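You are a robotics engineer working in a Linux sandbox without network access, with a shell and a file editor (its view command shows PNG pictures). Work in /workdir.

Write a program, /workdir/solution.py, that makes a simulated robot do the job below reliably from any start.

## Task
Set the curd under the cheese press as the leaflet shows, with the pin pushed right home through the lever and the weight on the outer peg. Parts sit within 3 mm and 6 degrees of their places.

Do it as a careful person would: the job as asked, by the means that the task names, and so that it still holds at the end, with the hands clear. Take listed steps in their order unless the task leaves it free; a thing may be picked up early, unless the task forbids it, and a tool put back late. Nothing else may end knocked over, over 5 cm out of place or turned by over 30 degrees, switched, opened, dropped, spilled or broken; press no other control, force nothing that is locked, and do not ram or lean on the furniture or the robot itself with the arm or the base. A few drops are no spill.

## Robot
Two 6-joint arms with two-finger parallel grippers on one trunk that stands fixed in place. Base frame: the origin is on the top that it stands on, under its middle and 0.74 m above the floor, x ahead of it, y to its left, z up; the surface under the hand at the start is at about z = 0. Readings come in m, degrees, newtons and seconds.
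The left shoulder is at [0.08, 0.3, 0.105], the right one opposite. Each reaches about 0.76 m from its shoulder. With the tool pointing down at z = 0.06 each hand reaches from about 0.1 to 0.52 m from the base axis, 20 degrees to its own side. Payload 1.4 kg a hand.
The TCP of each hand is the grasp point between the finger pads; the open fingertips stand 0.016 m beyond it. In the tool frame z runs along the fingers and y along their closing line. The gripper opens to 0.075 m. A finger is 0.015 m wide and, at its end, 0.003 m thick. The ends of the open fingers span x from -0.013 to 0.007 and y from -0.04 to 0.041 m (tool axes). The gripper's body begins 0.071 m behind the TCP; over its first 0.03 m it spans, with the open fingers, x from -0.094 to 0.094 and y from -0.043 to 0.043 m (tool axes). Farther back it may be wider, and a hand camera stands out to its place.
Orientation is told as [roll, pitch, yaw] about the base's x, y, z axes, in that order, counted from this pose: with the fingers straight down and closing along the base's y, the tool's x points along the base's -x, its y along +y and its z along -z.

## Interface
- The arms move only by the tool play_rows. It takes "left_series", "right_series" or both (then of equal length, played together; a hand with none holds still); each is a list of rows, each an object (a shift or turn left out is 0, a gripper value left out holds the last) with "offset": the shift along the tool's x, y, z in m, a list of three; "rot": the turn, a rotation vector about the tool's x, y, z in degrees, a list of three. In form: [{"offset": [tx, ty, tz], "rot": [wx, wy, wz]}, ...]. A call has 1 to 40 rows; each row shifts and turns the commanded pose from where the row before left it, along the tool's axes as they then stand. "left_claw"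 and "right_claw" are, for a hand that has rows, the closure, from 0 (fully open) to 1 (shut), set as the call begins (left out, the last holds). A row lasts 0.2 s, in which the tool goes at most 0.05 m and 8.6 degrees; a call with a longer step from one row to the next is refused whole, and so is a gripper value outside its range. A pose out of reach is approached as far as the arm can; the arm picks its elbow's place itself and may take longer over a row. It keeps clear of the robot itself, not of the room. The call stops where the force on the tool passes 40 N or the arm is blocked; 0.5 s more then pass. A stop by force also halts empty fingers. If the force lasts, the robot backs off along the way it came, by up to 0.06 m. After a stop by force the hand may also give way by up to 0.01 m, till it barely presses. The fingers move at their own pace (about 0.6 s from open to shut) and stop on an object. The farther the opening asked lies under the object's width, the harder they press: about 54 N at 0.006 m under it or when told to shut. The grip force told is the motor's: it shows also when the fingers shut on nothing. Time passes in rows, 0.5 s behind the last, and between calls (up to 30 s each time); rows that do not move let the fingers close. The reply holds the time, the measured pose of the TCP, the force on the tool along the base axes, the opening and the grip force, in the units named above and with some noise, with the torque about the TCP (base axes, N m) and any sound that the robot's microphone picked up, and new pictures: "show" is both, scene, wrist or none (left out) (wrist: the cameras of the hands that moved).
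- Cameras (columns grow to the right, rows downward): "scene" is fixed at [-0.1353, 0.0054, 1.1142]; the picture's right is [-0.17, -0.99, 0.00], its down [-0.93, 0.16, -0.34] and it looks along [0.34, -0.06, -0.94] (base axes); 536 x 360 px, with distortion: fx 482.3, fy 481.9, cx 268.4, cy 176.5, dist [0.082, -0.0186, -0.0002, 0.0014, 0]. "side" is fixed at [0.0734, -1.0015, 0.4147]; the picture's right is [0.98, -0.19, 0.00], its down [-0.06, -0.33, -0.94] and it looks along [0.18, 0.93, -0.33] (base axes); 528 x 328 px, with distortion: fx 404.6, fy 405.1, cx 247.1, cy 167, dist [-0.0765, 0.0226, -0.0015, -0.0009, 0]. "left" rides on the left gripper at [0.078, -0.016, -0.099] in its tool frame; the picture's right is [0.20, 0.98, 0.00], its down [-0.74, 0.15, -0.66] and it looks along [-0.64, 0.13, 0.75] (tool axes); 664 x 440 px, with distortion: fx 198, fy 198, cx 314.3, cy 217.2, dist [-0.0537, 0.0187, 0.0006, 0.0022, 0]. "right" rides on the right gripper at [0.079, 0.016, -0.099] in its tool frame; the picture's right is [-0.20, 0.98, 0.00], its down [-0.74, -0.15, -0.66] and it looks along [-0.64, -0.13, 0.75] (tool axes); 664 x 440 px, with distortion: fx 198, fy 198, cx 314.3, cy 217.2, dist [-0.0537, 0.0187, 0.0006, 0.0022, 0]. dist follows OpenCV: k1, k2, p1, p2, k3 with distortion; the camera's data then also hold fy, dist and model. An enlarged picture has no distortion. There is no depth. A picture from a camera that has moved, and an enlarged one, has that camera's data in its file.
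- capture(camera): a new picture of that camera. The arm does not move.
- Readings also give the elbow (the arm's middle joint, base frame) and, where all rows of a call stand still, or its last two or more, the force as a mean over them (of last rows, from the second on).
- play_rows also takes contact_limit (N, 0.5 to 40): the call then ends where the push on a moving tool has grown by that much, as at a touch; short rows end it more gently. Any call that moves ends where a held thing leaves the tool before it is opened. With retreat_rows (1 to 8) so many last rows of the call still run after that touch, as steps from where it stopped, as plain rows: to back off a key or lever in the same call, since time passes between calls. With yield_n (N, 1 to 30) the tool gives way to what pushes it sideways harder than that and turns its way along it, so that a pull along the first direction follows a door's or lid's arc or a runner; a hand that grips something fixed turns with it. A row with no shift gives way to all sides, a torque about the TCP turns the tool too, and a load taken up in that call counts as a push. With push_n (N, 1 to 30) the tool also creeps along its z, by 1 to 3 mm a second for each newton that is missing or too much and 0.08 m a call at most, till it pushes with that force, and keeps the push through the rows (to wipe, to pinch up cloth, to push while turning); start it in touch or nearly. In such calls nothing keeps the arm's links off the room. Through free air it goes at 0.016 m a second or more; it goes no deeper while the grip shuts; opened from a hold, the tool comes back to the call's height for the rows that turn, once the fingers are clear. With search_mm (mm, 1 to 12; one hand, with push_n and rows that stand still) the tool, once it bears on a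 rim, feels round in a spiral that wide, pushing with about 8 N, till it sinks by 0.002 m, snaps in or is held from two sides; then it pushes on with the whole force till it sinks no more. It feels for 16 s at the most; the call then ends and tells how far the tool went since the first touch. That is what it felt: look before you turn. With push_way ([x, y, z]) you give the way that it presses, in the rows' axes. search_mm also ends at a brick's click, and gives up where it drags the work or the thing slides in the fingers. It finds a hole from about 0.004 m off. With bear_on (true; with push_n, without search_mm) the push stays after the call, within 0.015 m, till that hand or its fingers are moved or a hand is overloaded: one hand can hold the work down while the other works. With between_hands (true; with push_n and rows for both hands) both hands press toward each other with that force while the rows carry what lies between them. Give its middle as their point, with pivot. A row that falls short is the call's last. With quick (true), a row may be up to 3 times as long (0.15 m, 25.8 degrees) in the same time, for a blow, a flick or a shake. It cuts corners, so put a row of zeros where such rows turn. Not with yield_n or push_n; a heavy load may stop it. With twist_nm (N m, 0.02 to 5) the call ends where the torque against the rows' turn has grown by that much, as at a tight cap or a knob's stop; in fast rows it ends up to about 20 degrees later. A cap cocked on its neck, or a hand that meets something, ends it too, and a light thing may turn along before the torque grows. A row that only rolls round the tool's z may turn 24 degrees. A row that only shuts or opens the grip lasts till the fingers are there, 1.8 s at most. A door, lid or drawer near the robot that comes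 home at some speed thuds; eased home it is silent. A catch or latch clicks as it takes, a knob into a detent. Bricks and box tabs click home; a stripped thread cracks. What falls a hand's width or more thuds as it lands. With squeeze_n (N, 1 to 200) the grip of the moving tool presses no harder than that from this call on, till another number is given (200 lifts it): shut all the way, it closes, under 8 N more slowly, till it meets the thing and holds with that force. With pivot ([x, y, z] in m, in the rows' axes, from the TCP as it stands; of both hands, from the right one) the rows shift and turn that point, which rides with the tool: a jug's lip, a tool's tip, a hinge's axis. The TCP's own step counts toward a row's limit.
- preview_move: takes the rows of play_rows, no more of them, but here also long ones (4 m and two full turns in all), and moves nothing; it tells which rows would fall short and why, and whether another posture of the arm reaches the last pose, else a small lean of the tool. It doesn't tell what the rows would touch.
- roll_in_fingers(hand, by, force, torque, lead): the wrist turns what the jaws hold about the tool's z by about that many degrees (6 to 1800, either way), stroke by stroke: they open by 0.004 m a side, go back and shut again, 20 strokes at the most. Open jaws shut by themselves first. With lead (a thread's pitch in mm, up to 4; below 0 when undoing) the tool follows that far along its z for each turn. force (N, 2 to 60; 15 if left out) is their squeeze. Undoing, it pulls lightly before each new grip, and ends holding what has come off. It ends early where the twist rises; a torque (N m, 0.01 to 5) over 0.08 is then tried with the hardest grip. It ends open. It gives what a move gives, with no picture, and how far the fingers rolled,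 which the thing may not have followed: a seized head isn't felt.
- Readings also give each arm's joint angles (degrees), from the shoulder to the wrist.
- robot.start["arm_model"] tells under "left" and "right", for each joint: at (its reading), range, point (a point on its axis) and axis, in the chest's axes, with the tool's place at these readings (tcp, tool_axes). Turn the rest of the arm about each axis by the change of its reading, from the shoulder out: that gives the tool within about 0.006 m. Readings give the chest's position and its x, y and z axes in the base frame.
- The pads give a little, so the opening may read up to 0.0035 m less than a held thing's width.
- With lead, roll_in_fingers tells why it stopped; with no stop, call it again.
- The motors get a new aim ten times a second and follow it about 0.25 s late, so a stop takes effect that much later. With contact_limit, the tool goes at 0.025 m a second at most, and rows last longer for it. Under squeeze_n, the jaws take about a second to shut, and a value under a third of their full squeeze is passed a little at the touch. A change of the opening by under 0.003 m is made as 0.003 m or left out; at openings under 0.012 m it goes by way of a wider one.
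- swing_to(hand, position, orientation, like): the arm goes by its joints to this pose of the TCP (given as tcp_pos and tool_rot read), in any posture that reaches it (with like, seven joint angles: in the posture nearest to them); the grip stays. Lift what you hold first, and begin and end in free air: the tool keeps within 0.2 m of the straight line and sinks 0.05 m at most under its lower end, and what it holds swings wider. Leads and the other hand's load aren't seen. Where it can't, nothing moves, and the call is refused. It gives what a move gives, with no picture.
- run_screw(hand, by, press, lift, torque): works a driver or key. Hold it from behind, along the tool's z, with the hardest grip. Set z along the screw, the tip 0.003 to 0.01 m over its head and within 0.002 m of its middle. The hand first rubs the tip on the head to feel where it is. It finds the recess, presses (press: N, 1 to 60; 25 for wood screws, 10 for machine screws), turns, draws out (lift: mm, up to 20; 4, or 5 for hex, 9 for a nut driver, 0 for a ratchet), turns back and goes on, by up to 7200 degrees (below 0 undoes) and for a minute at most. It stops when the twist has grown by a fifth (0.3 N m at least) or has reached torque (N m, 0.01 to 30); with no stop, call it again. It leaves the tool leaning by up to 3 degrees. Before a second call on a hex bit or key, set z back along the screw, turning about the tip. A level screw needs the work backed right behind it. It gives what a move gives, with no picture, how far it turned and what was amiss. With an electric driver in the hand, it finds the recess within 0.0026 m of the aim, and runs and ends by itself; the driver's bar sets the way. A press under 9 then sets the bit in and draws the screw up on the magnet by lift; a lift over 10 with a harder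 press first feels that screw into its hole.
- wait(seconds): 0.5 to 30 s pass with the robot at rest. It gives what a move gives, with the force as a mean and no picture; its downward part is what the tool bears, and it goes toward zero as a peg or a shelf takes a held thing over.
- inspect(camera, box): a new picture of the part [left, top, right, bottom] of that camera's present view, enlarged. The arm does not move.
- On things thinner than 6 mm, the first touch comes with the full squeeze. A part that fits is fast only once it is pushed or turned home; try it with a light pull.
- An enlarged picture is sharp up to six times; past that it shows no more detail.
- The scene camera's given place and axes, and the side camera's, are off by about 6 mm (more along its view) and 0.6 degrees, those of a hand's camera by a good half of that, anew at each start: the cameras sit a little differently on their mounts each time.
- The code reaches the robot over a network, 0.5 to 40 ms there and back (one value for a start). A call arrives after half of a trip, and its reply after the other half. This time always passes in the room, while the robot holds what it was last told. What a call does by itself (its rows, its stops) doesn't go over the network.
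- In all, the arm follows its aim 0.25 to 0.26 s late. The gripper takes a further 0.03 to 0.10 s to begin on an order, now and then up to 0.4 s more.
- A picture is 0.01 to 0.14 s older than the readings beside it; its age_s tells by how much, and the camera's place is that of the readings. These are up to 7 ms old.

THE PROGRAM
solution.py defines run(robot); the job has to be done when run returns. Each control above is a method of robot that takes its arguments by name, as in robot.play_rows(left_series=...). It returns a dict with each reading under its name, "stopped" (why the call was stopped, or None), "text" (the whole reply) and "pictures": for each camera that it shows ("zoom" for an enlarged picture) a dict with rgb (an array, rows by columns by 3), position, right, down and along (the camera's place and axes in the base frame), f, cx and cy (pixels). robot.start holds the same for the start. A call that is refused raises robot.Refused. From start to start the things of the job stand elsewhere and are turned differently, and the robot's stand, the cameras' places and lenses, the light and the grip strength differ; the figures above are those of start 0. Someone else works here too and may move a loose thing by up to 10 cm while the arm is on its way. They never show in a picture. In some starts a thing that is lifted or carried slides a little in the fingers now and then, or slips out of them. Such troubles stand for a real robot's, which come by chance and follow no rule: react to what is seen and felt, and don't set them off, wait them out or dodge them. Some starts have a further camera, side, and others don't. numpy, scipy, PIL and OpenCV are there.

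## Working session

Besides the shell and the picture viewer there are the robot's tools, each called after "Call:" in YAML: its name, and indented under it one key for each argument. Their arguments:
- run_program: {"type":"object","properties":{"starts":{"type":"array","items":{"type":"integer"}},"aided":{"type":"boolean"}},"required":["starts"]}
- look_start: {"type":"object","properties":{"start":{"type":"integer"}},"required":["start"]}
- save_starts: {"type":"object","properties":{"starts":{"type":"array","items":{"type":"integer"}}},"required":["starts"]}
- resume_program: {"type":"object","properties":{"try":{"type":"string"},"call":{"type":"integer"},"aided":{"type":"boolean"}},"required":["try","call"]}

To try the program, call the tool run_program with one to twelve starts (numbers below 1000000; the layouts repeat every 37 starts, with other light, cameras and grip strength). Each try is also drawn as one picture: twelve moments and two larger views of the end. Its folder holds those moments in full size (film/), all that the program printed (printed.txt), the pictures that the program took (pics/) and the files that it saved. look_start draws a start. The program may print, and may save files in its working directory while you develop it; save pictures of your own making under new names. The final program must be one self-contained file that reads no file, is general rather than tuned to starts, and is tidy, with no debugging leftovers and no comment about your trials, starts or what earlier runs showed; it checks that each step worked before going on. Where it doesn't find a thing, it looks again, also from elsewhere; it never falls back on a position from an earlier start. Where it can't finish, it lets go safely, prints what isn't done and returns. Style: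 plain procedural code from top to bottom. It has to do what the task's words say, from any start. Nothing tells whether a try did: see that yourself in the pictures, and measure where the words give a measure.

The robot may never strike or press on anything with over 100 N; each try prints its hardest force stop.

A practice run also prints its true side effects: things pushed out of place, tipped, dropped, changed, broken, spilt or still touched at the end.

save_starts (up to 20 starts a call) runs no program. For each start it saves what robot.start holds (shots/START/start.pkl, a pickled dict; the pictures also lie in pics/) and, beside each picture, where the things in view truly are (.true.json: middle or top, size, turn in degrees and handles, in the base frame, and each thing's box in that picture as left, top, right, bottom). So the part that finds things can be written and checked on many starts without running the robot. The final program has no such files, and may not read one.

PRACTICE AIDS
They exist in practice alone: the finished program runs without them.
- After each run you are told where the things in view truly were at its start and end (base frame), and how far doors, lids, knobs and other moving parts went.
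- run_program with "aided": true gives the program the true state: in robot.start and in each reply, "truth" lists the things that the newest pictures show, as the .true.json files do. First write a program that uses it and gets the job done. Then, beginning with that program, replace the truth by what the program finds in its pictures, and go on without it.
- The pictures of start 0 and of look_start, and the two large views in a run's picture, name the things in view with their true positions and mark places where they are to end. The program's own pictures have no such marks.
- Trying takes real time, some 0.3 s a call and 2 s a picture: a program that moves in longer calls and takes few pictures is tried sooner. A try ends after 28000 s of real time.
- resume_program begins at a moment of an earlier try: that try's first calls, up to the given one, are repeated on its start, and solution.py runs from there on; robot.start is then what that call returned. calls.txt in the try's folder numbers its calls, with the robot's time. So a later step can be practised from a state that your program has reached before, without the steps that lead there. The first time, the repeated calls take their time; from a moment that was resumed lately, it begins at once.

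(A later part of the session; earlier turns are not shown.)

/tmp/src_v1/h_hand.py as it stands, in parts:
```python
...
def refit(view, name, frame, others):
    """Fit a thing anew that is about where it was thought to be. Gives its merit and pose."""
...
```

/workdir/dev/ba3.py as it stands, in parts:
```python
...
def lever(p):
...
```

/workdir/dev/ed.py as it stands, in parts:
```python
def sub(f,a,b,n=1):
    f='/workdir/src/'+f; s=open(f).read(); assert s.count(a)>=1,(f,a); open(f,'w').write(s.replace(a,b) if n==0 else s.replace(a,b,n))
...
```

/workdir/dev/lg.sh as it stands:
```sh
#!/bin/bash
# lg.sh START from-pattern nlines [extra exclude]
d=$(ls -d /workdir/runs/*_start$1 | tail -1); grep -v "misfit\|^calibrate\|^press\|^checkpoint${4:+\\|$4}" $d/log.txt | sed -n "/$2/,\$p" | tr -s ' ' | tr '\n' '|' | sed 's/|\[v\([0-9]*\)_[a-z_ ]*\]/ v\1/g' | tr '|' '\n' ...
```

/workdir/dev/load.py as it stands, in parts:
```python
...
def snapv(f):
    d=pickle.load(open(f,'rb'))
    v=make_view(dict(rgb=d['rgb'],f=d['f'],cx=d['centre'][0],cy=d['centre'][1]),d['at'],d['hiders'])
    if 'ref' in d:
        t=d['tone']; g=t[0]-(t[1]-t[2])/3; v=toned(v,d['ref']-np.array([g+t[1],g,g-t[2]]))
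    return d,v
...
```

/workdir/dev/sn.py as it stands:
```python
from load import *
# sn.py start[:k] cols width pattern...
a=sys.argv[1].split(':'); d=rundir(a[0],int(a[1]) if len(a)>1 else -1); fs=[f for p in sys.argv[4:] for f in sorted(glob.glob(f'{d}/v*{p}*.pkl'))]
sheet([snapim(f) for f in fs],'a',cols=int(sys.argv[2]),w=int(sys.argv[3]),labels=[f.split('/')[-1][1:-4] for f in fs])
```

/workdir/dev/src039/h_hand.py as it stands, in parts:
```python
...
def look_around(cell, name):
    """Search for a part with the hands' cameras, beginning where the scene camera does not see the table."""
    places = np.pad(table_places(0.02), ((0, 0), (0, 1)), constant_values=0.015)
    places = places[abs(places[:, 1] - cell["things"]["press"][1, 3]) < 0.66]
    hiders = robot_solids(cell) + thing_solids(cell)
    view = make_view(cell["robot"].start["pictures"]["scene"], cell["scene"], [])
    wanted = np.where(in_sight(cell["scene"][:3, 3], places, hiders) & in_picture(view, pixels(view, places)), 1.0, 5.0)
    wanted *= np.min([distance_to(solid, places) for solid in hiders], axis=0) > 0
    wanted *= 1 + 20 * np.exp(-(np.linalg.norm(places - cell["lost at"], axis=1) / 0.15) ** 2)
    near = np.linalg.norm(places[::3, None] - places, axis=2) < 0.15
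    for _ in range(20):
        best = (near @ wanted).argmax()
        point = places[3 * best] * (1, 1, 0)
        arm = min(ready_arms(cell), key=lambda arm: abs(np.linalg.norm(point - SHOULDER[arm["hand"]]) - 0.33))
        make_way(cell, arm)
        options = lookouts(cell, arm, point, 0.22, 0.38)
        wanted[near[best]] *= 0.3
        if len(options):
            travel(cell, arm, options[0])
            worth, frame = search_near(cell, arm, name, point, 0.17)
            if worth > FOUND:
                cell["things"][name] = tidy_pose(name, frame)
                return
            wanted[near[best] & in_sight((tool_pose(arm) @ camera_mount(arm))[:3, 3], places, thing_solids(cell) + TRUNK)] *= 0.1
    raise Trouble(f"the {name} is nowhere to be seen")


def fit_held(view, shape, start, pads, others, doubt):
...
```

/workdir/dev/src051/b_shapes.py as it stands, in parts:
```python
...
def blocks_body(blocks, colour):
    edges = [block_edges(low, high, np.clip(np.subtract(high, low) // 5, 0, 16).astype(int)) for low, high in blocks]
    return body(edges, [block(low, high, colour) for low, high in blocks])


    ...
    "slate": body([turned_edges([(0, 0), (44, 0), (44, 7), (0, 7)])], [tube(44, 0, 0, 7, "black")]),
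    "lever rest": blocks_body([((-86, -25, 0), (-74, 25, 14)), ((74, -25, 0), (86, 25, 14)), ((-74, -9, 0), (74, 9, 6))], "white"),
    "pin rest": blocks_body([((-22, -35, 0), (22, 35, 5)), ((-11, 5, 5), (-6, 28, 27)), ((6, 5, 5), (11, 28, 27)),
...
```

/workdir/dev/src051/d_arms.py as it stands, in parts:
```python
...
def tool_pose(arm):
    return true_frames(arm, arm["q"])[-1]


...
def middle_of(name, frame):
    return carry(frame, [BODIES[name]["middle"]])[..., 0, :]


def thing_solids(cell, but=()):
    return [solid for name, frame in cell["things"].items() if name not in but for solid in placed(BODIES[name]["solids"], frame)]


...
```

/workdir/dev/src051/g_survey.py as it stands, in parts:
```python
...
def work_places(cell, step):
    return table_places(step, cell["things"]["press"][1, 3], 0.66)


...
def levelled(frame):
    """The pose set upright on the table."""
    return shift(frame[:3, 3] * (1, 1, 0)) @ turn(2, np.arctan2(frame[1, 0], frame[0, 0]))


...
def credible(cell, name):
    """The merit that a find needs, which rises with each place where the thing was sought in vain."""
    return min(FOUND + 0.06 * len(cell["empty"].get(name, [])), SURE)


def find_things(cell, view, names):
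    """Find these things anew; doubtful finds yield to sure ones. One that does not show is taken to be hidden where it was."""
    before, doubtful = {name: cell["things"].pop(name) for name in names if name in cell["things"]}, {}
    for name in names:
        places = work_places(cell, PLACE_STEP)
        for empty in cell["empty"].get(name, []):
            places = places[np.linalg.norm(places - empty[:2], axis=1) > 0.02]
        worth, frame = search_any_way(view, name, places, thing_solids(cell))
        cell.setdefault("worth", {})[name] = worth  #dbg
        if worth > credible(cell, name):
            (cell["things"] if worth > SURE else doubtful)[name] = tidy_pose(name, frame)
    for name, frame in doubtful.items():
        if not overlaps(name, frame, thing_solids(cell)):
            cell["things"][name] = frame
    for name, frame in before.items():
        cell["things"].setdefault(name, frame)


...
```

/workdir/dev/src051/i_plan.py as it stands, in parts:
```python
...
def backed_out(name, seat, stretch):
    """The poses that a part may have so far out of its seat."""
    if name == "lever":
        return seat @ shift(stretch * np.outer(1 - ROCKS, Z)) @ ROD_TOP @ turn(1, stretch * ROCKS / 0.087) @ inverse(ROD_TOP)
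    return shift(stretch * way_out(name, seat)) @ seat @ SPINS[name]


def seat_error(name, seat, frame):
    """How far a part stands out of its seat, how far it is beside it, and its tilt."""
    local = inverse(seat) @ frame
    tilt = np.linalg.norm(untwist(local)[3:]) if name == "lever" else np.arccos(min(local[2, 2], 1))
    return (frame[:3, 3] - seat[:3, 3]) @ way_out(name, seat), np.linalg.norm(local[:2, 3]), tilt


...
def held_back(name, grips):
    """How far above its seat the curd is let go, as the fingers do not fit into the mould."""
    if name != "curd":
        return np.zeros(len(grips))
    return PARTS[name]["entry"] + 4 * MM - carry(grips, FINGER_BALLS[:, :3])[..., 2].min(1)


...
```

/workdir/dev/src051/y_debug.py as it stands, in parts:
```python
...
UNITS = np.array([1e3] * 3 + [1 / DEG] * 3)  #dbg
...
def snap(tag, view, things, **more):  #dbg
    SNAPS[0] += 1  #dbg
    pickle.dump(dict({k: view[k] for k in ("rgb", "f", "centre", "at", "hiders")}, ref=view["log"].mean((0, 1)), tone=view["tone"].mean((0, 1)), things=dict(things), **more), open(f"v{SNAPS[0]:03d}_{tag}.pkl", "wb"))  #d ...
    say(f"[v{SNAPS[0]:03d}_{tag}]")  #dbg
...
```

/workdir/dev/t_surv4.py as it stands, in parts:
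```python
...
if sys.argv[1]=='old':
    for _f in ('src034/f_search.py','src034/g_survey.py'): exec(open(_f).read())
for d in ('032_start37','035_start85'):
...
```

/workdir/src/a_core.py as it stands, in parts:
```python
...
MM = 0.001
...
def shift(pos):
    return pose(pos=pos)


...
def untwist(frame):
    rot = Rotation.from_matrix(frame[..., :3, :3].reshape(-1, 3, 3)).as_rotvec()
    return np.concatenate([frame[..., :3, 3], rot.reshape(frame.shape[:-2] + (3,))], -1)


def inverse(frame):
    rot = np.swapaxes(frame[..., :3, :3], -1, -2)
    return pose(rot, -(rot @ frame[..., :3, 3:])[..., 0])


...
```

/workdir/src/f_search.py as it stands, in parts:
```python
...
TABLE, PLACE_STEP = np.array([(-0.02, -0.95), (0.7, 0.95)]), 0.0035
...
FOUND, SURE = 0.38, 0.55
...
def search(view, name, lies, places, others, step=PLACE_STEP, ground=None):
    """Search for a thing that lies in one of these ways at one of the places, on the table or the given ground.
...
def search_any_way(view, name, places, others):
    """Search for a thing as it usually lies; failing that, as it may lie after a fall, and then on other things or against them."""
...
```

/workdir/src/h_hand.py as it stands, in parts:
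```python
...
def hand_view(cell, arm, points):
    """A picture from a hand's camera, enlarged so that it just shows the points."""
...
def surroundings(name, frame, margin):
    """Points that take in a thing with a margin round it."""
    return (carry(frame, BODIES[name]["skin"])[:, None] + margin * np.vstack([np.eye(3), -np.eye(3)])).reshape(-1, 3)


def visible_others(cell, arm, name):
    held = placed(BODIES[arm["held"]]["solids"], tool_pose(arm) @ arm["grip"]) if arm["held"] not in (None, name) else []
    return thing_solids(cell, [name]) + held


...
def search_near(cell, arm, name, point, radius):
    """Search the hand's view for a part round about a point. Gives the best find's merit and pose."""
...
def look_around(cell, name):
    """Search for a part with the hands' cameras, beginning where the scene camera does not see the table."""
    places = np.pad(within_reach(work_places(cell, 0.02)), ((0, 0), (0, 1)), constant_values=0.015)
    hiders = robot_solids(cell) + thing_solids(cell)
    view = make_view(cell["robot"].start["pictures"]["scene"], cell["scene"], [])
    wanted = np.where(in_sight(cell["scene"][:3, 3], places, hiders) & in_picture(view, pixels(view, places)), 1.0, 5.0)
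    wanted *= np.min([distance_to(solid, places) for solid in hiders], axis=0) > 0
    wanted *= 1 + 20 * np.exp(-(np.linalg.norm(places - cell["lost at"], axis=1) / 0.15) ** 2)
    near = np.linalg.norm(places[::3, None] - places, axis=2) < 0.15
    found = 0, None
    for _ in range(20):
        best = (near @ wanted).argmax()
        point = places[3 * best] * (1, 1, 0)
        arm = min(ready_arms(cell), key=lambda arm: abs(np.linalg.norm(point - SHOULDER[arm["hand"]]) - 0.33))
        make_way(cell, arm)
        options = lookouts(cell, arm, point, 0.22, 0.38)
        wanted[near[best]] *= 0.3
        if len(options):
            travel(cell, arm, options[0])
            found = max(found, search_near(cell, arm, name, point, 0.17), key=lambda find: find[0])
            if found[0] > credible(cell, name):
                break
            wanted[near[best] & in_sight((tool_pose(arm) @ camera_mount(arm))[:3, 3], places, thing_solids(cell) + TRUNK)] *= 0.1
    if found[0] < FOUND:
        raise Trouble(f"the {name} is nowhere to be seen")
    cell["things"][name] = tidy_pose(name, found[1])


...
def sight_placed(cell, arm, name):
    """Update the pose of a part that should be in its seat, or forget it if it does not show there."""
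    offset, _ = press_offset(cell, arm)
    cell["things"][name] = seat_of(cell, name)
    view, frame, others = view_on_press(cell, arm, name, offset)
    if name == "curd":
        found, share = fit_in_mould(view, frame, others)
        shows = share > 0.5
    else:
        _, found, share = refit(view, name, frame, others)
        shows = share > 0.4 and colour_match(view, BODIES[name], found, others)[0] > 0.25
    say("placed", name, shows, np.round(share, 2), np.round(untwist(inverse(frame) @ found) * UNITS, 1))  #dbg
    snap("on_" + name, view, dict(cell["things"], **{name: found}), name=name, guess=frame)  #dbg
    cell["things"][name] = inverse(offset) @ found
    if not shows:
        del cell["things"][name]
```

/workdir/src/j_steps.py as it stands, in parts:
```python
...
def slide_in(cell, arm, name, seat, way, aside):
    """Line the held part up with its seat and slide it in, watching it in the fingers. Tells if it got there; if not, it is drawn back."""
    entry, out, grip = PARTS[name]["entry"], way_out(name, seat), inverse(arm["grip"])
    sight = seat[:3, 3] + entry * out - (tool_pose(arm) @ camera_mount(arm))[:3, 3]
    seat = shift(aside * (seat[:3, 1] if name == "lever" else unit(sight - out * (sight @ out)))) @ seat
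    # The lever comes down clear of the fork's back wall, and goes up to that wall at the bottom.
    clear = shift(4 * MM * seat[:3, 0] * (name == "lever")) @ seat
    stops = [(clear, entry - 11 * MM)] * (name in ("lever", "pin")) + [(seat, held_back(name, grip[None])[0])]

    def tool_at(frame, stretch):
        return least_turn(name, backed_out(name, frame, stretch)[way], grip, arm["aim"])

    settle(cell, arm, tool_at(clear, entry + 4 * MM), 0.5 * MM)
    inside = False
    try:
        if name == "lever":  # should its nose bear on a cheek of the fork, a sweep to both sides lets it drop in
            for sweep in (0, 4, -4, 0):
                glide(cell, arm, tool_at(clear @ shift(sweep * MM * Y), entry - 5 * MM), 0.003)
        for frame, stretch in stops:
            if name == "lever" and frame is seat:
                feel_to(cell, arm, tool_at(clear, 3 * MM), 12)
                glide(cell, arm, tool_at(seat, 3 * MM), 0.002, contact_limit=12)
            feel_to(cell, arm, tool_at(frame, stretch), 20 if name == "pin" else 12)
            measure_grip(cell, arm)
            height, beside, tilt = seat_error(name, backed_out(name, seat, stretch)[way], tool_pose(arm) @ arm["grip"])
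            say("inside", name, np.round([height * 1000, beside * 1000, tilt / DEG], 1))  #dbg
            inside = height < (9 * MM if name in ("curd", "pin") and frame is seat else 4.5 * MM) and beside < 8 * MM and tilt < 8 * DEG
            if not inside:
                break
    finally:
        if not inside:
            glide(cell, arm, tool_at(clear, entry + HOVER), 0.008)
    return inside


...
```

View /workdir/pics/a.png

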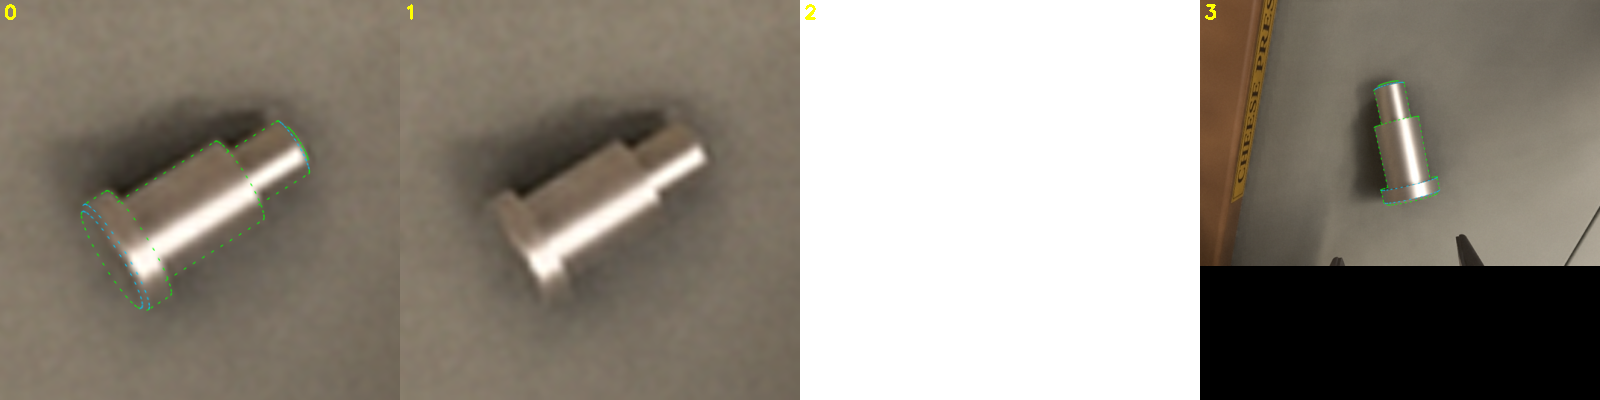

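```bash
cd /workdir/dev; export OMP_NUM_THREADS=1 OPENBLAS_NUM_THREADS=1; cat > t_rest.py <<'E'
from load import *
import re
for d in sorted(glob.glob('/workdir/runs/05[25]_start*')):
    f=sorted(glob.glob(d+'/v*_survey.pkl'))[0]; D=pickle.load(open(f,'rb')); T=D['things']
    log=open(d+'/log.txt').read(); m=re.search(r"'lever rest': ([\d.]+)",log)
    print(d[-12:], m.group(1), np.round(untwist(inverse(T['lever'])@T['lever rest'])*UNITS) if 'lever rest' in T and 'lever' in T else None, re.search(r"TRUE lever rest (.*)",log).group(1),re.search(r"TRUE press lever (.*)",log).group(1), np.round(T['lever rest'][:3,3]*1000) if 'lever rest' in T else None)
E
python t_rest.py; grep -n "def blocks_body" -A8 ../src/b_shapes.py; grep -n "def lever_body" -A22 ../src/b_shapes.py
```

```text
052_start185 0.15 None [447, -328, 7] 0 [446, -326, 35] 0 None
052_start186 0.32 None [461, -304, 7] 0 [461, -301, 35] 0 None
052_start187 0.76 [ 39. -34. -25.  -0.   0. -85.] [479, -417, 7] 0 [556, -384, 26] 2 [ 479. -417.   -0.]
052_start188 0.74 [ 54.  21. -25.  -1.  -0.   3.] [454, -287, 7] 0 [473, -230, 33] 6 [ 454. -287.   -0.]
052_start189 0.29 None [450, -421, 7] 0 [450, -419, 35] 0 None
052_start190 0.33 None [448, -446, 7] 0 [448, -444, 35] 0 None
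052_start191 0.45 [ -19. -158.  -24.   -2.    0.  177.] [442, -398, 7] 0 [426, -384, 35] 0 [ 261. -265.    0.]
052_start192 0.81 [ 53. -87. -24.   1.  -1. -13.] [445, -400, 7] 0 [544, -438, 21] 0 [ 445. -399.   -0.]
052_start193 0.22 None [445, -300, 7] 0 [445, -297, 35] 0 None
052_start194 0.82 [225. -43. -19.  -3.  -1. 174.] [402, -179, 7] 0 [442, -62, 21] 0 [ 403. -180.   -0.]
052_start195 0.28 None [389, -271, 7] 0 [389, -268, 35] 0 None
052_start196 0.19 None [476, -417, 7] 0 [476, -415, 35] 0 None
055_start197 0.51 [  12. -197.  -28.    0.    1. -179.] [456, -416, 7] 0 [456, -414, 35] 0 [ 261. -314.   -0.]
055_start198 0.18 None [468, -249, 7] 0 [468, -246, 35] 0 None
055_start199 0.77 [ 67. -64. -25.   1.  -1. -17.] [445, -300, 7] 0 [526, -324, 21] 0 [ 446. -300.   -0.]
055_start200 0.8 [106. -75. -23.  -0.  -1. 166.] [445, 0, 7] 0 [520, 13, 21] 0 [444.   1.  -0.]
055_start201 0.79 [  4.  40. -25.  -1.   1.  -9.] [474, -230, 7] 0 [497, -121, 21] 0 [ 474. -229.   -0.]
055_start202 0.85 [-65.  38. -26.   0.  -1. -11.] [440, -281, 7] 0 [472, -105, 28] 4 [ 440. -282.    0.]
055_start203 0.83 [ 99. -62. -24.  -1.  -1.  -6.] [445, -500, 7] 0 [514, -506, 21] 0 [ 445. -500.   -0.]
055_start204 0.8 [ 76. -34. -27.   2.   0.   9.] [399, -305, 7] 0 [426, -346, 31] 5 [ 401. -306.   -0.]
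055_start205 0.13 None [509, -509, 7] 0 [508, -507, 35] 0 None
055_start206 0.39 [110.   1. -25.   0.  -1. 180.] [395, -250, 7] 0 [395, -247, 35] 0 [ 398. -249.    0.]
055_start207 0.84 [ 77. -98. -27.  -0.   2. -17.] [445, 0, 7] 0 [554, 1, 21] 0 [445.   0.  -0.]
055_start208 0.34 None [450, -410, 7] 0 [450, -408, 35] 0 None
194:def blocks_body(blocks, colour):
195-    edges = [block_edges(low, high, np.clip(np.subtract(high, low) // 5, 0, 16).astype(int)) for low, high in blocks]
196-    return body(edges, [block(low, high, colour) for low, high in blocks])
197-
198-
199-HINGE = np.array([-90, 0, 150]) * MM
200-PEGS = (160 * MM, 210 * MM)
201-BODIES = {
202-    "press": press_body(),
171:def lever_body():
172-    """Origin in the middle of the pivot hole; x runs toward the pegs."""
173-    bar = block_edges((15, -7, -11), (230, 7, 11), (40, 4, 6), 1.5)
174-    edges = [block_edges((-15, -7, -11), (15, 7, 11), (8, 4, 6)), bar[bar[:, 0] > 18 * MM]] + mouth_edges(5.5, 7, np.eye(4))
175-    solids = [block((-15, -7, -11), (15, 7, 11), "brass"), block((15, -6.7, -10.7), (229.7, 6.7, 10.7), "wood")]
176-    for x in PEGS:
177-        at = shift(x * X)
178-        edges.append(turned_edges([(0, 11), (15, 11), (15, 14), (4, 14), (4, 27), (2.3, 30), (0, 30)], 24, at, skip=(3, 4)))
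179-        solids += [tube(15, 0, 11, 14, "brass", at), tube(4, 0, 14, 28, None, at)]
180-    return body(edges, solids)
181-
182-
183-def leaflet_body():
184-    """Origin at the middle of its foot. It leans back toward +y, and lines divide its pictures."""
185-    lean = turn(0, -30 * DEG)
186-    edges = [block_edges((-210, 0, 0), (210, 1, 305), (40, 0, 30))]
187-    edges += [edge((-200, 0, z), (200, 0, z), -Y, -Y, 24) for z in (96, 185)]
188-    edges += [edge((x, 0, 96), (x, 0, 274), -Y, -Y, 12) for x in (-101, 0, 101)]
189-    sheet = [block((-209, -0.2, 1), (209, 2, 11), "white", lean), block((-210, 0, 0), (210, 2, 305), "white", lean)]
190-    return body([moved_edges(np.vstack(edges), lean)],
191-                sheet + [block((-205, 10, 0), (205, 190, 3)), block((-205, 110, 0), (205, 190, 180))])
192-
193-
```

```bash
cd /workdir/dev; export OMP_NUM_THREADS=1 OPENBLAS_NUM_THREADS=1; rm -rf src055; cp -r ../src src055; python - <<'E'
from ed import *
sub('b_shapes.py','''blocks_body([((-86, -25, 0), (-74, 25, 14)), ((74, -25, 0), (86, 25, 14)), ((-74, -9, 0), (74, 9, 6))], "white"),''',
'''blocks_body([((-86, 9, 0), (-74, 25, 14)), ((-86, -25, 0), (-74, 9, 14)), ((74, -25, 0), (86, 25, 14)),
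                               ((-74, -9, 0), (74, 9, 6))], "white"),''')
sub('h_hand.py','shows = share > 0.4 and colour_match','shows = share > 0.5 and colour_match')
sub('h_hand.py','''            found = max(found, search_near(cell, arm, name, point, 0.17), key=lambda find: find[0])
''','''            worth, frame = search_near(cell, arm, name, point, 0.17)
            if worth > 0.3:  # an enlarged view tells a true find from a chance likeness
                closer = hand_view(cell, arm, surroundings(name, frame, 0.02))
                worth, frame, _ = refit(closer, name, frame, visible_others(cell, arm, name))
                say("closer", name, round(worth, 2), np.round(middle_of(name, frame) * 1000))  #dbg
                snap("closer_" + name, closer, {name: frame})  #dbg
            found = max(found, (worth, frame), key=lambda find: find[0])
''')
sub('j_steps.py','''    # The lever comes down clear of the fork's back wall, and goes up to that wall at the bottom.
    clear = shift(4 * MM * seat[:3, 0] * (name == "lever")) @ seat
    stops = [(clear, entry - 11 * MM)] * (name in ("lever", "pin")) + [(seat, held_back(name, grip[None])[0])]
''','''    # The lever comes down clear of the fork's back wall, and is pressed up to that wall at the bottom.
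    clear, seat = [shift(step * seat[:3, 0] * (name == "lever")) @ seat for step in (4 * MM, -2.5 * MM)]
    stops = {"lever": [(clear, entry - 11 * MM)], "pin": [(clear, entry - 18 * MM)]}.get(name, [])
    stops.append((seat, held_back(name, grip[None])[0]))
''')
sub('j_steps.py','seat_error(name, backed_out(name, seat, stretch)[way], tool_pose(arm) @ arm["grip"])','seat_error(name, backed_out(name, frame, stretch)[way], tool_pose(arm) @ arm["grip"])')
sub('j_steps.py','''inside = height < (9 * MM if name in ("curd", "pin") and frame is seat else 4.5 * MM) and beside''','''inside = height < {"curd": 9, "pin": 12}.get(name, 4.5) * MM and beside''')
E
cat > t_rest2.py <<'E'
from load import *
import re
say=lambda *a:0
for d in sorted(glob.glob('/workdir/runs/05[25]_start*'))[int(sys.argv[1])::2]:
    f=sorted(glob.glob(d+'/v*_survey.pkl'))[0]; D,v=snapv(f); T=D['things']
    v['covered']=np.pad(cv2.erode((v['rgb'].max(2)>0).astype(np.uint8),np.ones((5,5)))[1:-1,1:-1],1)
    log=open(d+'/log.txt').read()
    w,fr=search_any_way(v,'lever rest',work_places(D,PLACE_STEP),thing_solids(D,['lever rest','rod']))
    print(d[-12:], round(w,2), re.search(r"TRUE lever rest (.*)",log).group(1), np.round(fr[:3,3]*1000) if w else None,flush=True)
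E
python t_rest2.py 0 > /tmp/a0 & python t_rest2.py 1 > /tmp/a1; wait; sort /tmp/a0 /tmp/a1; grep -n "def backed_out" -A8 ../src/i_plan.py; ls ../runs/055_start197/cp* ../runs/055_start198/cp*
```

```text
052_start185 0.34 [447, -328, 7] 0 [ 450. -328.    0.]
052_start186 0.34 [461, -304, 7] 0 [ 463. -305.   -0.]
052_start187 0.72 [479, -417, 7] 0 [ 479. -417.   -0.]
052_start188 0.71 [454, -287, 7] 0 [ 455. -287.   -0.]
052_start189 0.37 [450, -421, 7] 0 [ 261. -512.   -0.]
052_start190 0.38 [448, -446, 7] 0 [ 449. -447.    0.]
052_start191 0.24 [442, -398, 7] 0 [ 245. -585.    0.]
052_start192 0.68 [445, -400, 7] 0 [ 444. -399.   -0.]
052_start193 0.34 [445, -300, 7] 0 [  74. -603.    0.]
052_start194 0.79 [402, -179, 7] 0 [ 403. -180.   -0.]
052_start195 0.37 [389, -271, 7] 0 [  42. -472.    0.]
052_start196 0.42 [476, -417, 7] 0 [ 477. -417.   -0.]
055_start197 0.42 [456, -416, 7] 0 [ 457. -417.   -0.]
055_start198 0.22 [468, -249, 7] 0 [   7. -417.   -0.]
055_start199 0.73 [445, -300, 7] 0 [ 447. -300.   -0.]
055_start200 0.71 [445, 0, 7] 0 [444.   1.  -0.]
055_start201 0.74 [474, -230, 7] 0 [ 474. -229.   -0.]
055_start202 0.78 [440, -281, 7] 0 [ 440. -282.    0.]
055_start203 0.8 [445, -500, 7] 0 [ 446. -500.   -0.]
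055_start204 0.78 [399, -305, 7] 0 [ 401. -306.   -0.]
055_start205 0.17 [509, -509, 7] 0 [ 510. -506.    0.]
055_start206 0.39 [395, -250, 7] 0 [ 398. -249.    0.]
055_start207 0.8 [445, 0, 7] 0 [445.   0.  -0.]
055_start208 0.31 [450, -410, 7] 0 [  92. -449.    0.]
96:def backed_out(name, seat, stretch):
97-    """The poses that a part may have so far out of its seat."""
98-    if name == "lever":
99-        return seat @ shift(stretch * np.outer(1 - ROCKS, Z)) @ ROD_TOP @ turn(1, stretch * ROCKS / 0.087) @ inverse(ROD_TOP)
100-    return shift(stretch * way_out(name, seat)) @ seat @ SPINS[name]
101-
102-
103-def seat_error(name, seat, frame):
104-    """How far a part stands out of its seat, how far it is beside it, and its tilt."""
../runs/055_start197/cp061_dish.pkl
../runs/055_start197/cp108_mould.pkl
../runs/055_start197/cp149_curd.pkl
../runs/055_start197/cp188_follower.pkl
../runs/055_start197/cp231_rod.pkl
../runs/055_start197/cp277_rod.pkl
../runs/055_start197/cp306_rod.pkl
../runs/055_start197/cp321_rod.pkl
../runs/055_start197/cp416_rod.pkl
../runs/055_start197/cp478_rod.pkl
../runs/055_start197/cp516_lever.pkl
../runs/055_start197/cp547_lever.pkl
../runs/055_start197/cp594_pin.pkl
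../runs/055_start197/cp652_weight.pkl
../runs/055_start198/cp055_dish.pkl
../runs/055_start198/cp094_mould.pkl
../runs/055_start198/cp132_curd.pkl
../runs/055_start198/cp190_follower.pkl
../runs/055_start198/cp240_rod.pkl
../runs/055_start198/cp285_pin.pkl
../runs/055_start198/cp314_lever.pkl
../runs/055_start198/cp363_pin.pkl
../runs/055_start198/cp470_pin.pkl
../runs/055_start198/cp518_weight.pkl
```

```bash
cd /workdir/dev; export OMP_NUM_THREADS=1 OPENBLAS_NUM_THREADS=1; cp src055/b_shapes.py ../src/; grep -n "def find_things" -A22 ../src/g_survey.py | grep dbg; python - <<'E'
from ed import *
sub('g_survey.py','''        if worth > credible(cell, name):
            (cell''','''        lever = cell["things"].get("lever")
        if name == "lever rest" and worth < SURE and lever is not None and abs(lever[2, 3] - 25 * MM) < 4 * MM:
            cell["things"][name] = levelled(lever @ shift(0.11 * X))  # it is hidden under the lever that it bears
        elif worth > credible(cell, name):
            (cell''')
E
python t_surv2.py $(cd ../runs; ls -d 052_start1{85,86,89,90,91,93}) > /tmp/a0 & python t_surv2.py $(cd ../runs; ls -d 055_start{197,198,205,206,208,204}) > /tmp/a1; wait; cat /tmp/a0 /tmp/a1; cd ..; dev/go.sh '055_start197/cp277_rod.pkl 055_start198/cp314_lever.pkl 055_start207/cp413_pin.pkl'
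```

```text
91-        cell.setdefault("worth", {})[name] = worth  #dbg
052_start185 {'cheeses': 3, 'lever rest': (False, True)} {} 22s
052_start186 {'lever rest': (False, True)} {} 23s
052_start189 {'lever rest': (False, True)} {} 27s
052_start190 {'lever rest': (False, True)} {} 31s
052_start191 {'mould': 2, 'lever rest': 205} {} 28s
052_start193 {'lever rest': (False, True)} {} 21s
055_start197 {'lever rest': 220} {'lever rest': 0.51} 33s
055_start198 {'lever rest': (False, True)} {} 21s
055_start204 {} {'rod': 0.54} 32s
055_start205 {'lever rest': (False, True)} {} 38s
055_start206 {} {'lever rest': 0.39, 'rod': 0.52} 26s
055_start208 {'lever rest': (False, True)} {} 32s
```

Call:
resume_program:
  try: "055_start197"
  call: 277
  aided: true

```text
start 197: the program ran to its end; ended at 971 s after 332 calls; force stops 0; side effects: none; picture: runs/056_start197/film.png
truly, at the start (base frame, m): whey dish middle [0.171, -0.1, 0.011], turned 153.0 degrees; cheese mould middle [0.322, 0.101, 0.035], turned 67.0 degrees; cheese curd middle [0.146, 0.177, 0.024], turned 56.0 degrees; wooden follower middle [0.151, -0.34, 0.018], turned -93.0 degrees; push rod middle [0.146, -0.223, 0.022], turned -96.0 degrees; press lever middle [0.456, -0.414, 0.035], turned -91.0 degrees; pivot pin middle [0.355, -0.401, 0.01], turned 43.0 degrees; iron weight middle [0.221, -0.516, 0.023], turned 12.0 degrees; pin rest middle [0.364, -0.325, 0.014], turned -112.0 degrees; lever rest middle [0.456, -0.416, 0.007], turned -91.0 degrees; curd slate middle [0.275, 0.245, 0.004], turned -90.0 degrees; rod rest middle [0.255, -0.415, 0.01], turned -90.0 degrees; leaflet middle [0.626, -0.104, 0.133], turned -82.0 degrees; ripening cheese middle [0.65, -0.465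, 0.034], turned -90.0 degrees; ripening cheese middle [0.65, -0.54, 0.034], turned -90.0 degrees; ripening slats middle [0.65, -0.54, 0.007], turned -90.0 degrees
truly, at the end (base frame, m): whey dish middle [0.3, -0.085, 0.031], turned 90.0 degrees; cheese mould middle [0.3, -0.085, 0.059], turned -174.0 degrees; cheese curd middle [0.3, -0.085, 0.048], turned 40.0 degrees; wooden follower middle [0.299, -0.084, 0.09], turned 147.0 degrees; push rod middle [0.3, -0.085, 0.116], turned -164.0 degrees; press lever middle [0.3, -0.103, 0.158], turned -90.0 degrees; pivot pin middle [0.292, 0.005, 0.15], turned 90.0 degrees; iron weight middle [0.301, -0.206, 0.182], turned 72.0 degrees
Trouble: the rod is not where it was
Trouble: the fingers did not close on the rod as they should
Trouble: the rod is not where it was
The curd is under the press.
```

Call:
resume_program:
  try: "055_start198"
  call: 314
  aided: true

```text
start 198: the program ran to its end; ended at 563 s after 147 calls; force stops 0; side effects: none; picture: runs/057_start198/film.png
truly, at the start (base frame, m): whey dish middle [0.446, 0.027, 0.011], turned 176.0 degrees; cheese mould middle [0.406, 0.275, 0.035], turned -100.0 degrees; cheese curd middle [0.185, 0.378, 0.031], turned -175.0 degrees; wooden follower middle [0.164, -0.063, 0.018], turned 115.0 degrees; push rod middle [0.149, -0.181, 0.022], turned -27.0 degrees; press lever middle [0.468, -0.246, 0.035], turned -92.0 degrees; pivot pin middle [0.369, -0.171, 0.01], turned -89.0 degrees; iron weight middle [0.235, -0.247, 0.023], turned -91.0 degrees; pin rest middle [0.35, -0.225, 0.014], turned -90.0 degrees; lever rest middle [0.468, -0.249, 0.007], turned -92.0 degrees; rod rest middle [0.255, -0.315,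 0.01], turned -90.0 degrees; curd slate middle [0.221, 0.371, 0.004], turned -84.0 degrees; ripening cheese middle [0.65, -0.365, 0.034], turned -90.0 degrees; leaflet middle [0.633, 0.108, 0.133], turned -92.0 degrees; ripening cheese middle [0.65, -0.44, 0.034], turned -90.0 degrees; ripening slats middle [0.65, -0.44, 0.007], turned -90.0 degrees
truly, at the end (base frame, m): whey dish middle [0.3, 0.015, 0.031], turned -128.0 degrees; cheese mould middle [0.301, 0.015, 0.059], turned 4.0 degrees; cheese curd middle [0.3, 0.015, 0.048], turned 150.0 degrees; wooden follower middle [0.301, 0.016, 0.09], turned 157.0 degrees; push rod middle [0.3, 0.016, 0.116], turned 18.0 degrees; press lever middle [0.301, -0.003, 0.158], turned -90.0 degrees; pivot pin middle [0.292, 0.105, 0.15], turned -90.0 degrees; iron weight middle [0.301, -0.106, 0.182], turned -107.0 degrees
The curd is under the press.
```

Call:
resume_program:
  try: "055_start207"
  call: 413
  aided: true

```text
start 207: the program ran to its end; ended at 623 s after 107 calls; force stops 0; side effects: none; picture: runs/058_start207/film.png
truly, at the start (base frame, m): whey dish middle [0.417, 0.623, 0.011], turned 7.0 degrees; cheese mould middle [0.442, 0.25, 0.035], turned -27.0 degrees; cheese curd middle [0.078, 0.482, 0.024], turned 98.0 degrees; wooden follower middle [0.167, 0.14, 0.018], turned -97.0 degrees; push rod middle [0.179, 0.059, 0.022], turned 30.0 degrees; press lever middle [0.554, 0.001, 0.021], turned -72.0 degrees; pivot pin middle [0.292, 0.141, 0.01], turned 63.0 degrees; iron weight middle [0.331, -0.063, 0.023], turned -115.0 degrees; pin rest middle [0.35, 0.075, 0.014], turned -90.0 degrees; leaflet middle [0.611, 0.451, 0.133], turned -87.0 degrees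; ripening cheese middle [0.655, -0.235, 0.034], turned -93.0 degrees; ripening cheese middle [0.659, -0.16, 0.034], turned -93.0 degrees; ripening slats middle [0.659, -0.16, 0.007], turned -93.0 degrees; lever rest middle [0.445, 0.0, 0.007], turned -90.0 degrees; rod rest middle [0.255, -0.015, 0.01], turned -90.0 degrees; ripening cheese middle [0.663, -0.085, 0.034], turned -93.0 degrees
truly, at the end (base frame, m): whey dish middle [0.3, 0.314, 0.031], turned 35.0 degrees; cheese mould middle [0.3, 0.315, 0.059], turned 48.0 degrees; cheese curd middle [0.299, 0.314, 0.048], turned 81.0 degrees; wooden follower middle [0.299, 0.315, 0.09], turned -52.0 degrees; push rod middle [0.3, 0.316, 0.116], turned 105.0 degrees; press lever middle [0.299, 0.297, 0.158], turned -90.0 degrees; pivot pin middle [0.293, 0.405, 0.15], turned -90.0 degrees; iron weight middle [0.3, 0.193, 0.182], turned -87.0 degrees
The curd is under the press.
```

```bash
cd /workdir/dev; ./lg.sh 197 "" 600 ripening | sed -n '1,/===== lever/p' | grep -v "^settle\|leaning\|^survey" | cut -c1-140 | head -70; for s in 197 198 207; do echo == $s;  grep "^inside\|^seated\|TROUBLE\|^push" ../runs/05[678]_start$s/log.txt | cut -c1-100| tail -11; done; grep "TRUE press lever" ../runs/057_start198/log.txt | tail -8
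```

```text
== 197
inside rod [0.2 0.7 0.2]
seated rod [-1.   1.   0.3]
inside lever [1.8 0.5 0.4]
inside lever [1.  0.3 0.6]
seated lever [-3.6  3.4  1.9]
inside pin [-3.4  0.4  1.7]
inside pin [0.9 0.3 0.5]
push [ 3.6 -1.6  1.3 -0.9 -4.6 -2.5] [-11.4  -3.5   4.2]
seated pin [0.6 1.4 1.5]
inside weight [0.1 1.9 0. ]
seated weight [-4.   1.2  1.3]
== 198
inside lever [1.2 0.8 0.5]
inside lever [0.5 0.5 0.1]
seated lever [-1.4  1.1  1.3]
inside pin [-4.2  0.8  2.4]
inside pin [-0.1  1.3  0.8]
push [ 1.5  0.4  1.7 -0.4 -4.6 -2.5] [-11.1  -6.5  -2. ]
seated pin [0.7 0.8 1.7]
inside weight [-0.1  0.3  0.3]
seated weight [-4.   1.2  1.4]
== 207
inside pin [-3.2  0.5  2.5]
inside pin [3.2 1.3 0.8]
push [10.   0.9  4.7 -0.6 -6.2 -1.8] [-1.6  0.6  1.2]
seated pin [0.6 1.8 1.2]
inside weight [0.7 1.5 0.3]
seated weight [-4.4  2.2  1.2]
TRUE press lever [300, -9, 161] 1
TRUE press lever [300, -4, 161] 1
TRUE press lever [300, -3, 161] 0
TRUE press lever [300, -4, 158] 0
TRUE press lever [300, -3, 158] 0
TRUE press lever [301, -3, 158] 0
TRUE press lever [300, -3, 158] 0
TRUE press lever [301, -3, 158] 1sed: -e expression #1, char 0: no previous regular expression
```

```bash
cd /workdir/dev; ./lg.sh 197 "." 600 ripening | sed -n '1,/===== lever/p' | grep -v "^settle\|leaning\|^survey" | cut -c1-140 | head -70
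```

```text
===== rod
choose rod [-inf 5.97] 7.47 right None
TRUE whey dish [300, -85, 31] 0
TRUE cheese mould [300, -85, 59] 0
TRUE cheese curd [300, -85, 48] 0
TRUE wooden follower [300, -84, 90] 0
TRUE push rod [175, -166, 10] 83
TRUE press lever [456, -414, 35] 0
TRUE pivot pin [355, -401, 10] 150
TRUE iron weight [221, -516, 23] 0
TRUE pin rest [364, -325, 14] 0
TRUE rod rest [255, -415, 10] 0
TRUE lever rest [456, -416, 7] 0
TRUE leaflet [626, -104, 133] 0
plan right 5.97 16 [ -6. 17. 103. 43. -3. -3.] vetoes 0
look rod 0.27 [-1.4 -0.8 1. 0.6 2.1 -0. ] [ 430.8 -334.5 23.4] v001
search near rod 0.42 v002
TROUBLE the rod is not where it was 
TRUE curd slate [275, 245, 4] 0 v003
placed rod False 0.25 [ 1.8 -1.1 13.4 -0. -0.6 -0. ] v004 v005
placed rod False 0.36 [-2. -3. 0.4 0.9 0.3 0. ] v006 v007
placed follower True 0.93 [-1.2 -1.5 0.6 -0.3 0.3 -0. ] v008
seated follower [0.6 1.9 0.4]
===== rod
search near rod 0.36 v010
closer rod 0.37 [539. -89. 56.] v011
search near rod 0.49 v012
closer rod 0.34 [311. -28. 68.] v013
search near rod 0.39 v014
closer rod 0.48 [ 183. -175. 37.] v015
choose rod [-inf -inf] -1.64 right [ 223. -337. 7. -29. 79. 33.]
plan right -0.14 77 [-18. -6. 156. 53. -48. 66.] vetoes 0
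look rod 0.49 [ 2.9 6. -14.3 -8.8 -1.1 0.1] [ 186.4 -172.8 22.7] v016
search near rod 0.51 v017
plan right -0.07 77 [ -9. -7. 153. 50. -40. 71.] vetoes 0
look rod 0.49 [-1.9 0.1 14.3 1.4 -3.2 0.5] [ 185.8 -172.2 36.9] v018
search near rod 0.5 v019
plan right 0.22 77 [ -7. -4. 147. 57. -40. 63.] vetoes 0
look rod 0.53 [-1.8 0.1 0.2 0.5 -1.7 0.3] [ 184.6 -171.9 37.2] v020
search near rod 0.51 v021
plan right 0.41 77 [ -9. -9. 151. 54. -42. 65.] vetoes 0
look rod 0.56 [-0.6 -2.4 13.6 0.1 -0.3 0.1] [ 184.1 -174.2 50.8] v022
plan right 2.89 41 [-10. -6. 150. 55. -41. 62.] vetoes 0
feel [ 1.6 0.9 0.5 0.6 -0.1 -0.7] [ 0.5 -1.9 0.6]
closed rod 0.0 [ 1.2 0.8 1.3 0.3 -0.2 -0.3]
TROUBLE the fingers did not close on the rod as they should 
===== rod
choose rod [-inf -inf] 1.53 right [ 266. -279. 7. 0. 83. 0.]
plan right 3.03 41 [-10. -6. 150. 55. -41. 62.] vetoes 0
look rod 0.54 [-0.1 -2.1 -6.9 0.1 -0.3 0. ] [ 184.1 -176.3 44. ] v023
search near rod 0.41 v024
plan right 2.02 41 [-10. -3. 149. 54. -40. 59.] vetoes 0
look rod 0.56 [ 3.9 -4.3 13.5 7.7 5.4 0.1] [ 186. -177.7 57.2] v025
plan right 2.04 41 [-18. -6. 155. 54. -48. 65.] vetoes 0
look rod 0.46 [ 1. -14.9 6.8 10.4 -0.1 -0. ] [ 187. -188.6 64.4] v026
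search near rod 0.53 v027
plan right 0.43 41 [ 76. 12. 128. 73. 28. -31.] vetoes 1
look rod 0.15 [17.1 -6.8 14.9 -9.5 9.6 1.7] [ 200.4 -199. 79.2] v028
search near rod 0.39 v029
TROUBLE the rod is not where it was  v030
placed rod False 0.36 [-5.3 -0. 7.7 -0.1 0.6 0. ] v031 v032
placed rod False 0.32 [-0.4 -4.7 1.6 -9.4 -0.3 0. ] v033 v034
placed follower True 0.91 [-0.2 -1.4 0.9 -0.3 0.2 -0. ] v035
seated follower [0.9 1.4 0.3]
===== rod
TEXT 392 play_rows ["right hand out of reach, approached as far as the arm can: row 8 (row 8: the arm can't take that pose from this posture
search near rod 0.34 v037
closer rod 0.35 [343. -82. 108.] v038
search near rod 0.43 v039
closer rod 0.45 [ 183. -161. 9.] v040
```

```bash
cd /workdir/dev; export OMP_NUM_THREADS=1 OPENBLAS_NUM_THREADS=1; python sn.py 197 3 500 014_ 015_ 016_ 017_ 022_ 040_;  ./lg.sh 197 "." 600 ripening | sed -n '1,/===== lever/p' | grep -v "^settle\|leaning\|^survey" | cut -c1-140 | sed -n '70,90p'
```

```text
closer rod 0.45 [ 183. -161. 9.] v040
search near rod 0.43 v041
closer rod 0.78 [ 175. -167. 10.] v042
choose rod [4.89 5.46] 6.96 right None
plan right 5.46 47 [ 71. -2. 134. 58. 8. -49.] vetoes 0
look rod 0.63 [-0.6 -0.2 0.4 0.1 0.1 0.1] [ 174.8 -166.8 10.4] v043
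plan right 5.45 11 [ 71. -2. 134. 58. 8. -49.] vetoes 0
look rod 0.58 [ 0.7 -0.3 0.1 -0.4 -0.2 -0.1] [ 175.5 -167.1 10.3] v044
plan right 5.45 11 [ 71. -1. 134. 58. 8. -49.] vetoes 0
feel [ 0.4 -0.3 -0.4 -0.3 0.1 -0.1] [-1.4 1. 1.5]
TRUE push rod [176, -166, 10] 83
closed rod 0.0229 [-0.8 -0. 0.4 0. 0.1 0. ]
TRUE push rod [176, -166, 49] 83 v045
grip rod 0.84 0.84 [ 0.7 0.3 0.2 -0.3 -0.9 0.8] 0.0229
plan right 2.72 0 [ 36. -35. 152. -3. -9. -1.] vetoes 0
TRUE push rod [298, -86, 164] 1 v046
grip rod 0.93 0.93 [ 0.5 0. -0.8 -0. -0.3 0.1] 0.0229
TRUE push rod [300, -84, 145] 1 v047
host follower 0.88 [-0.1 0.2 -0.4 0.1 -0.1 -0. ] v048 v049
grip rod 0.91 0.91 [ 0. -0. 0. -0. -0.1 0. ] 0.0229
TRUE push rod [300, -84, 132] 1
```

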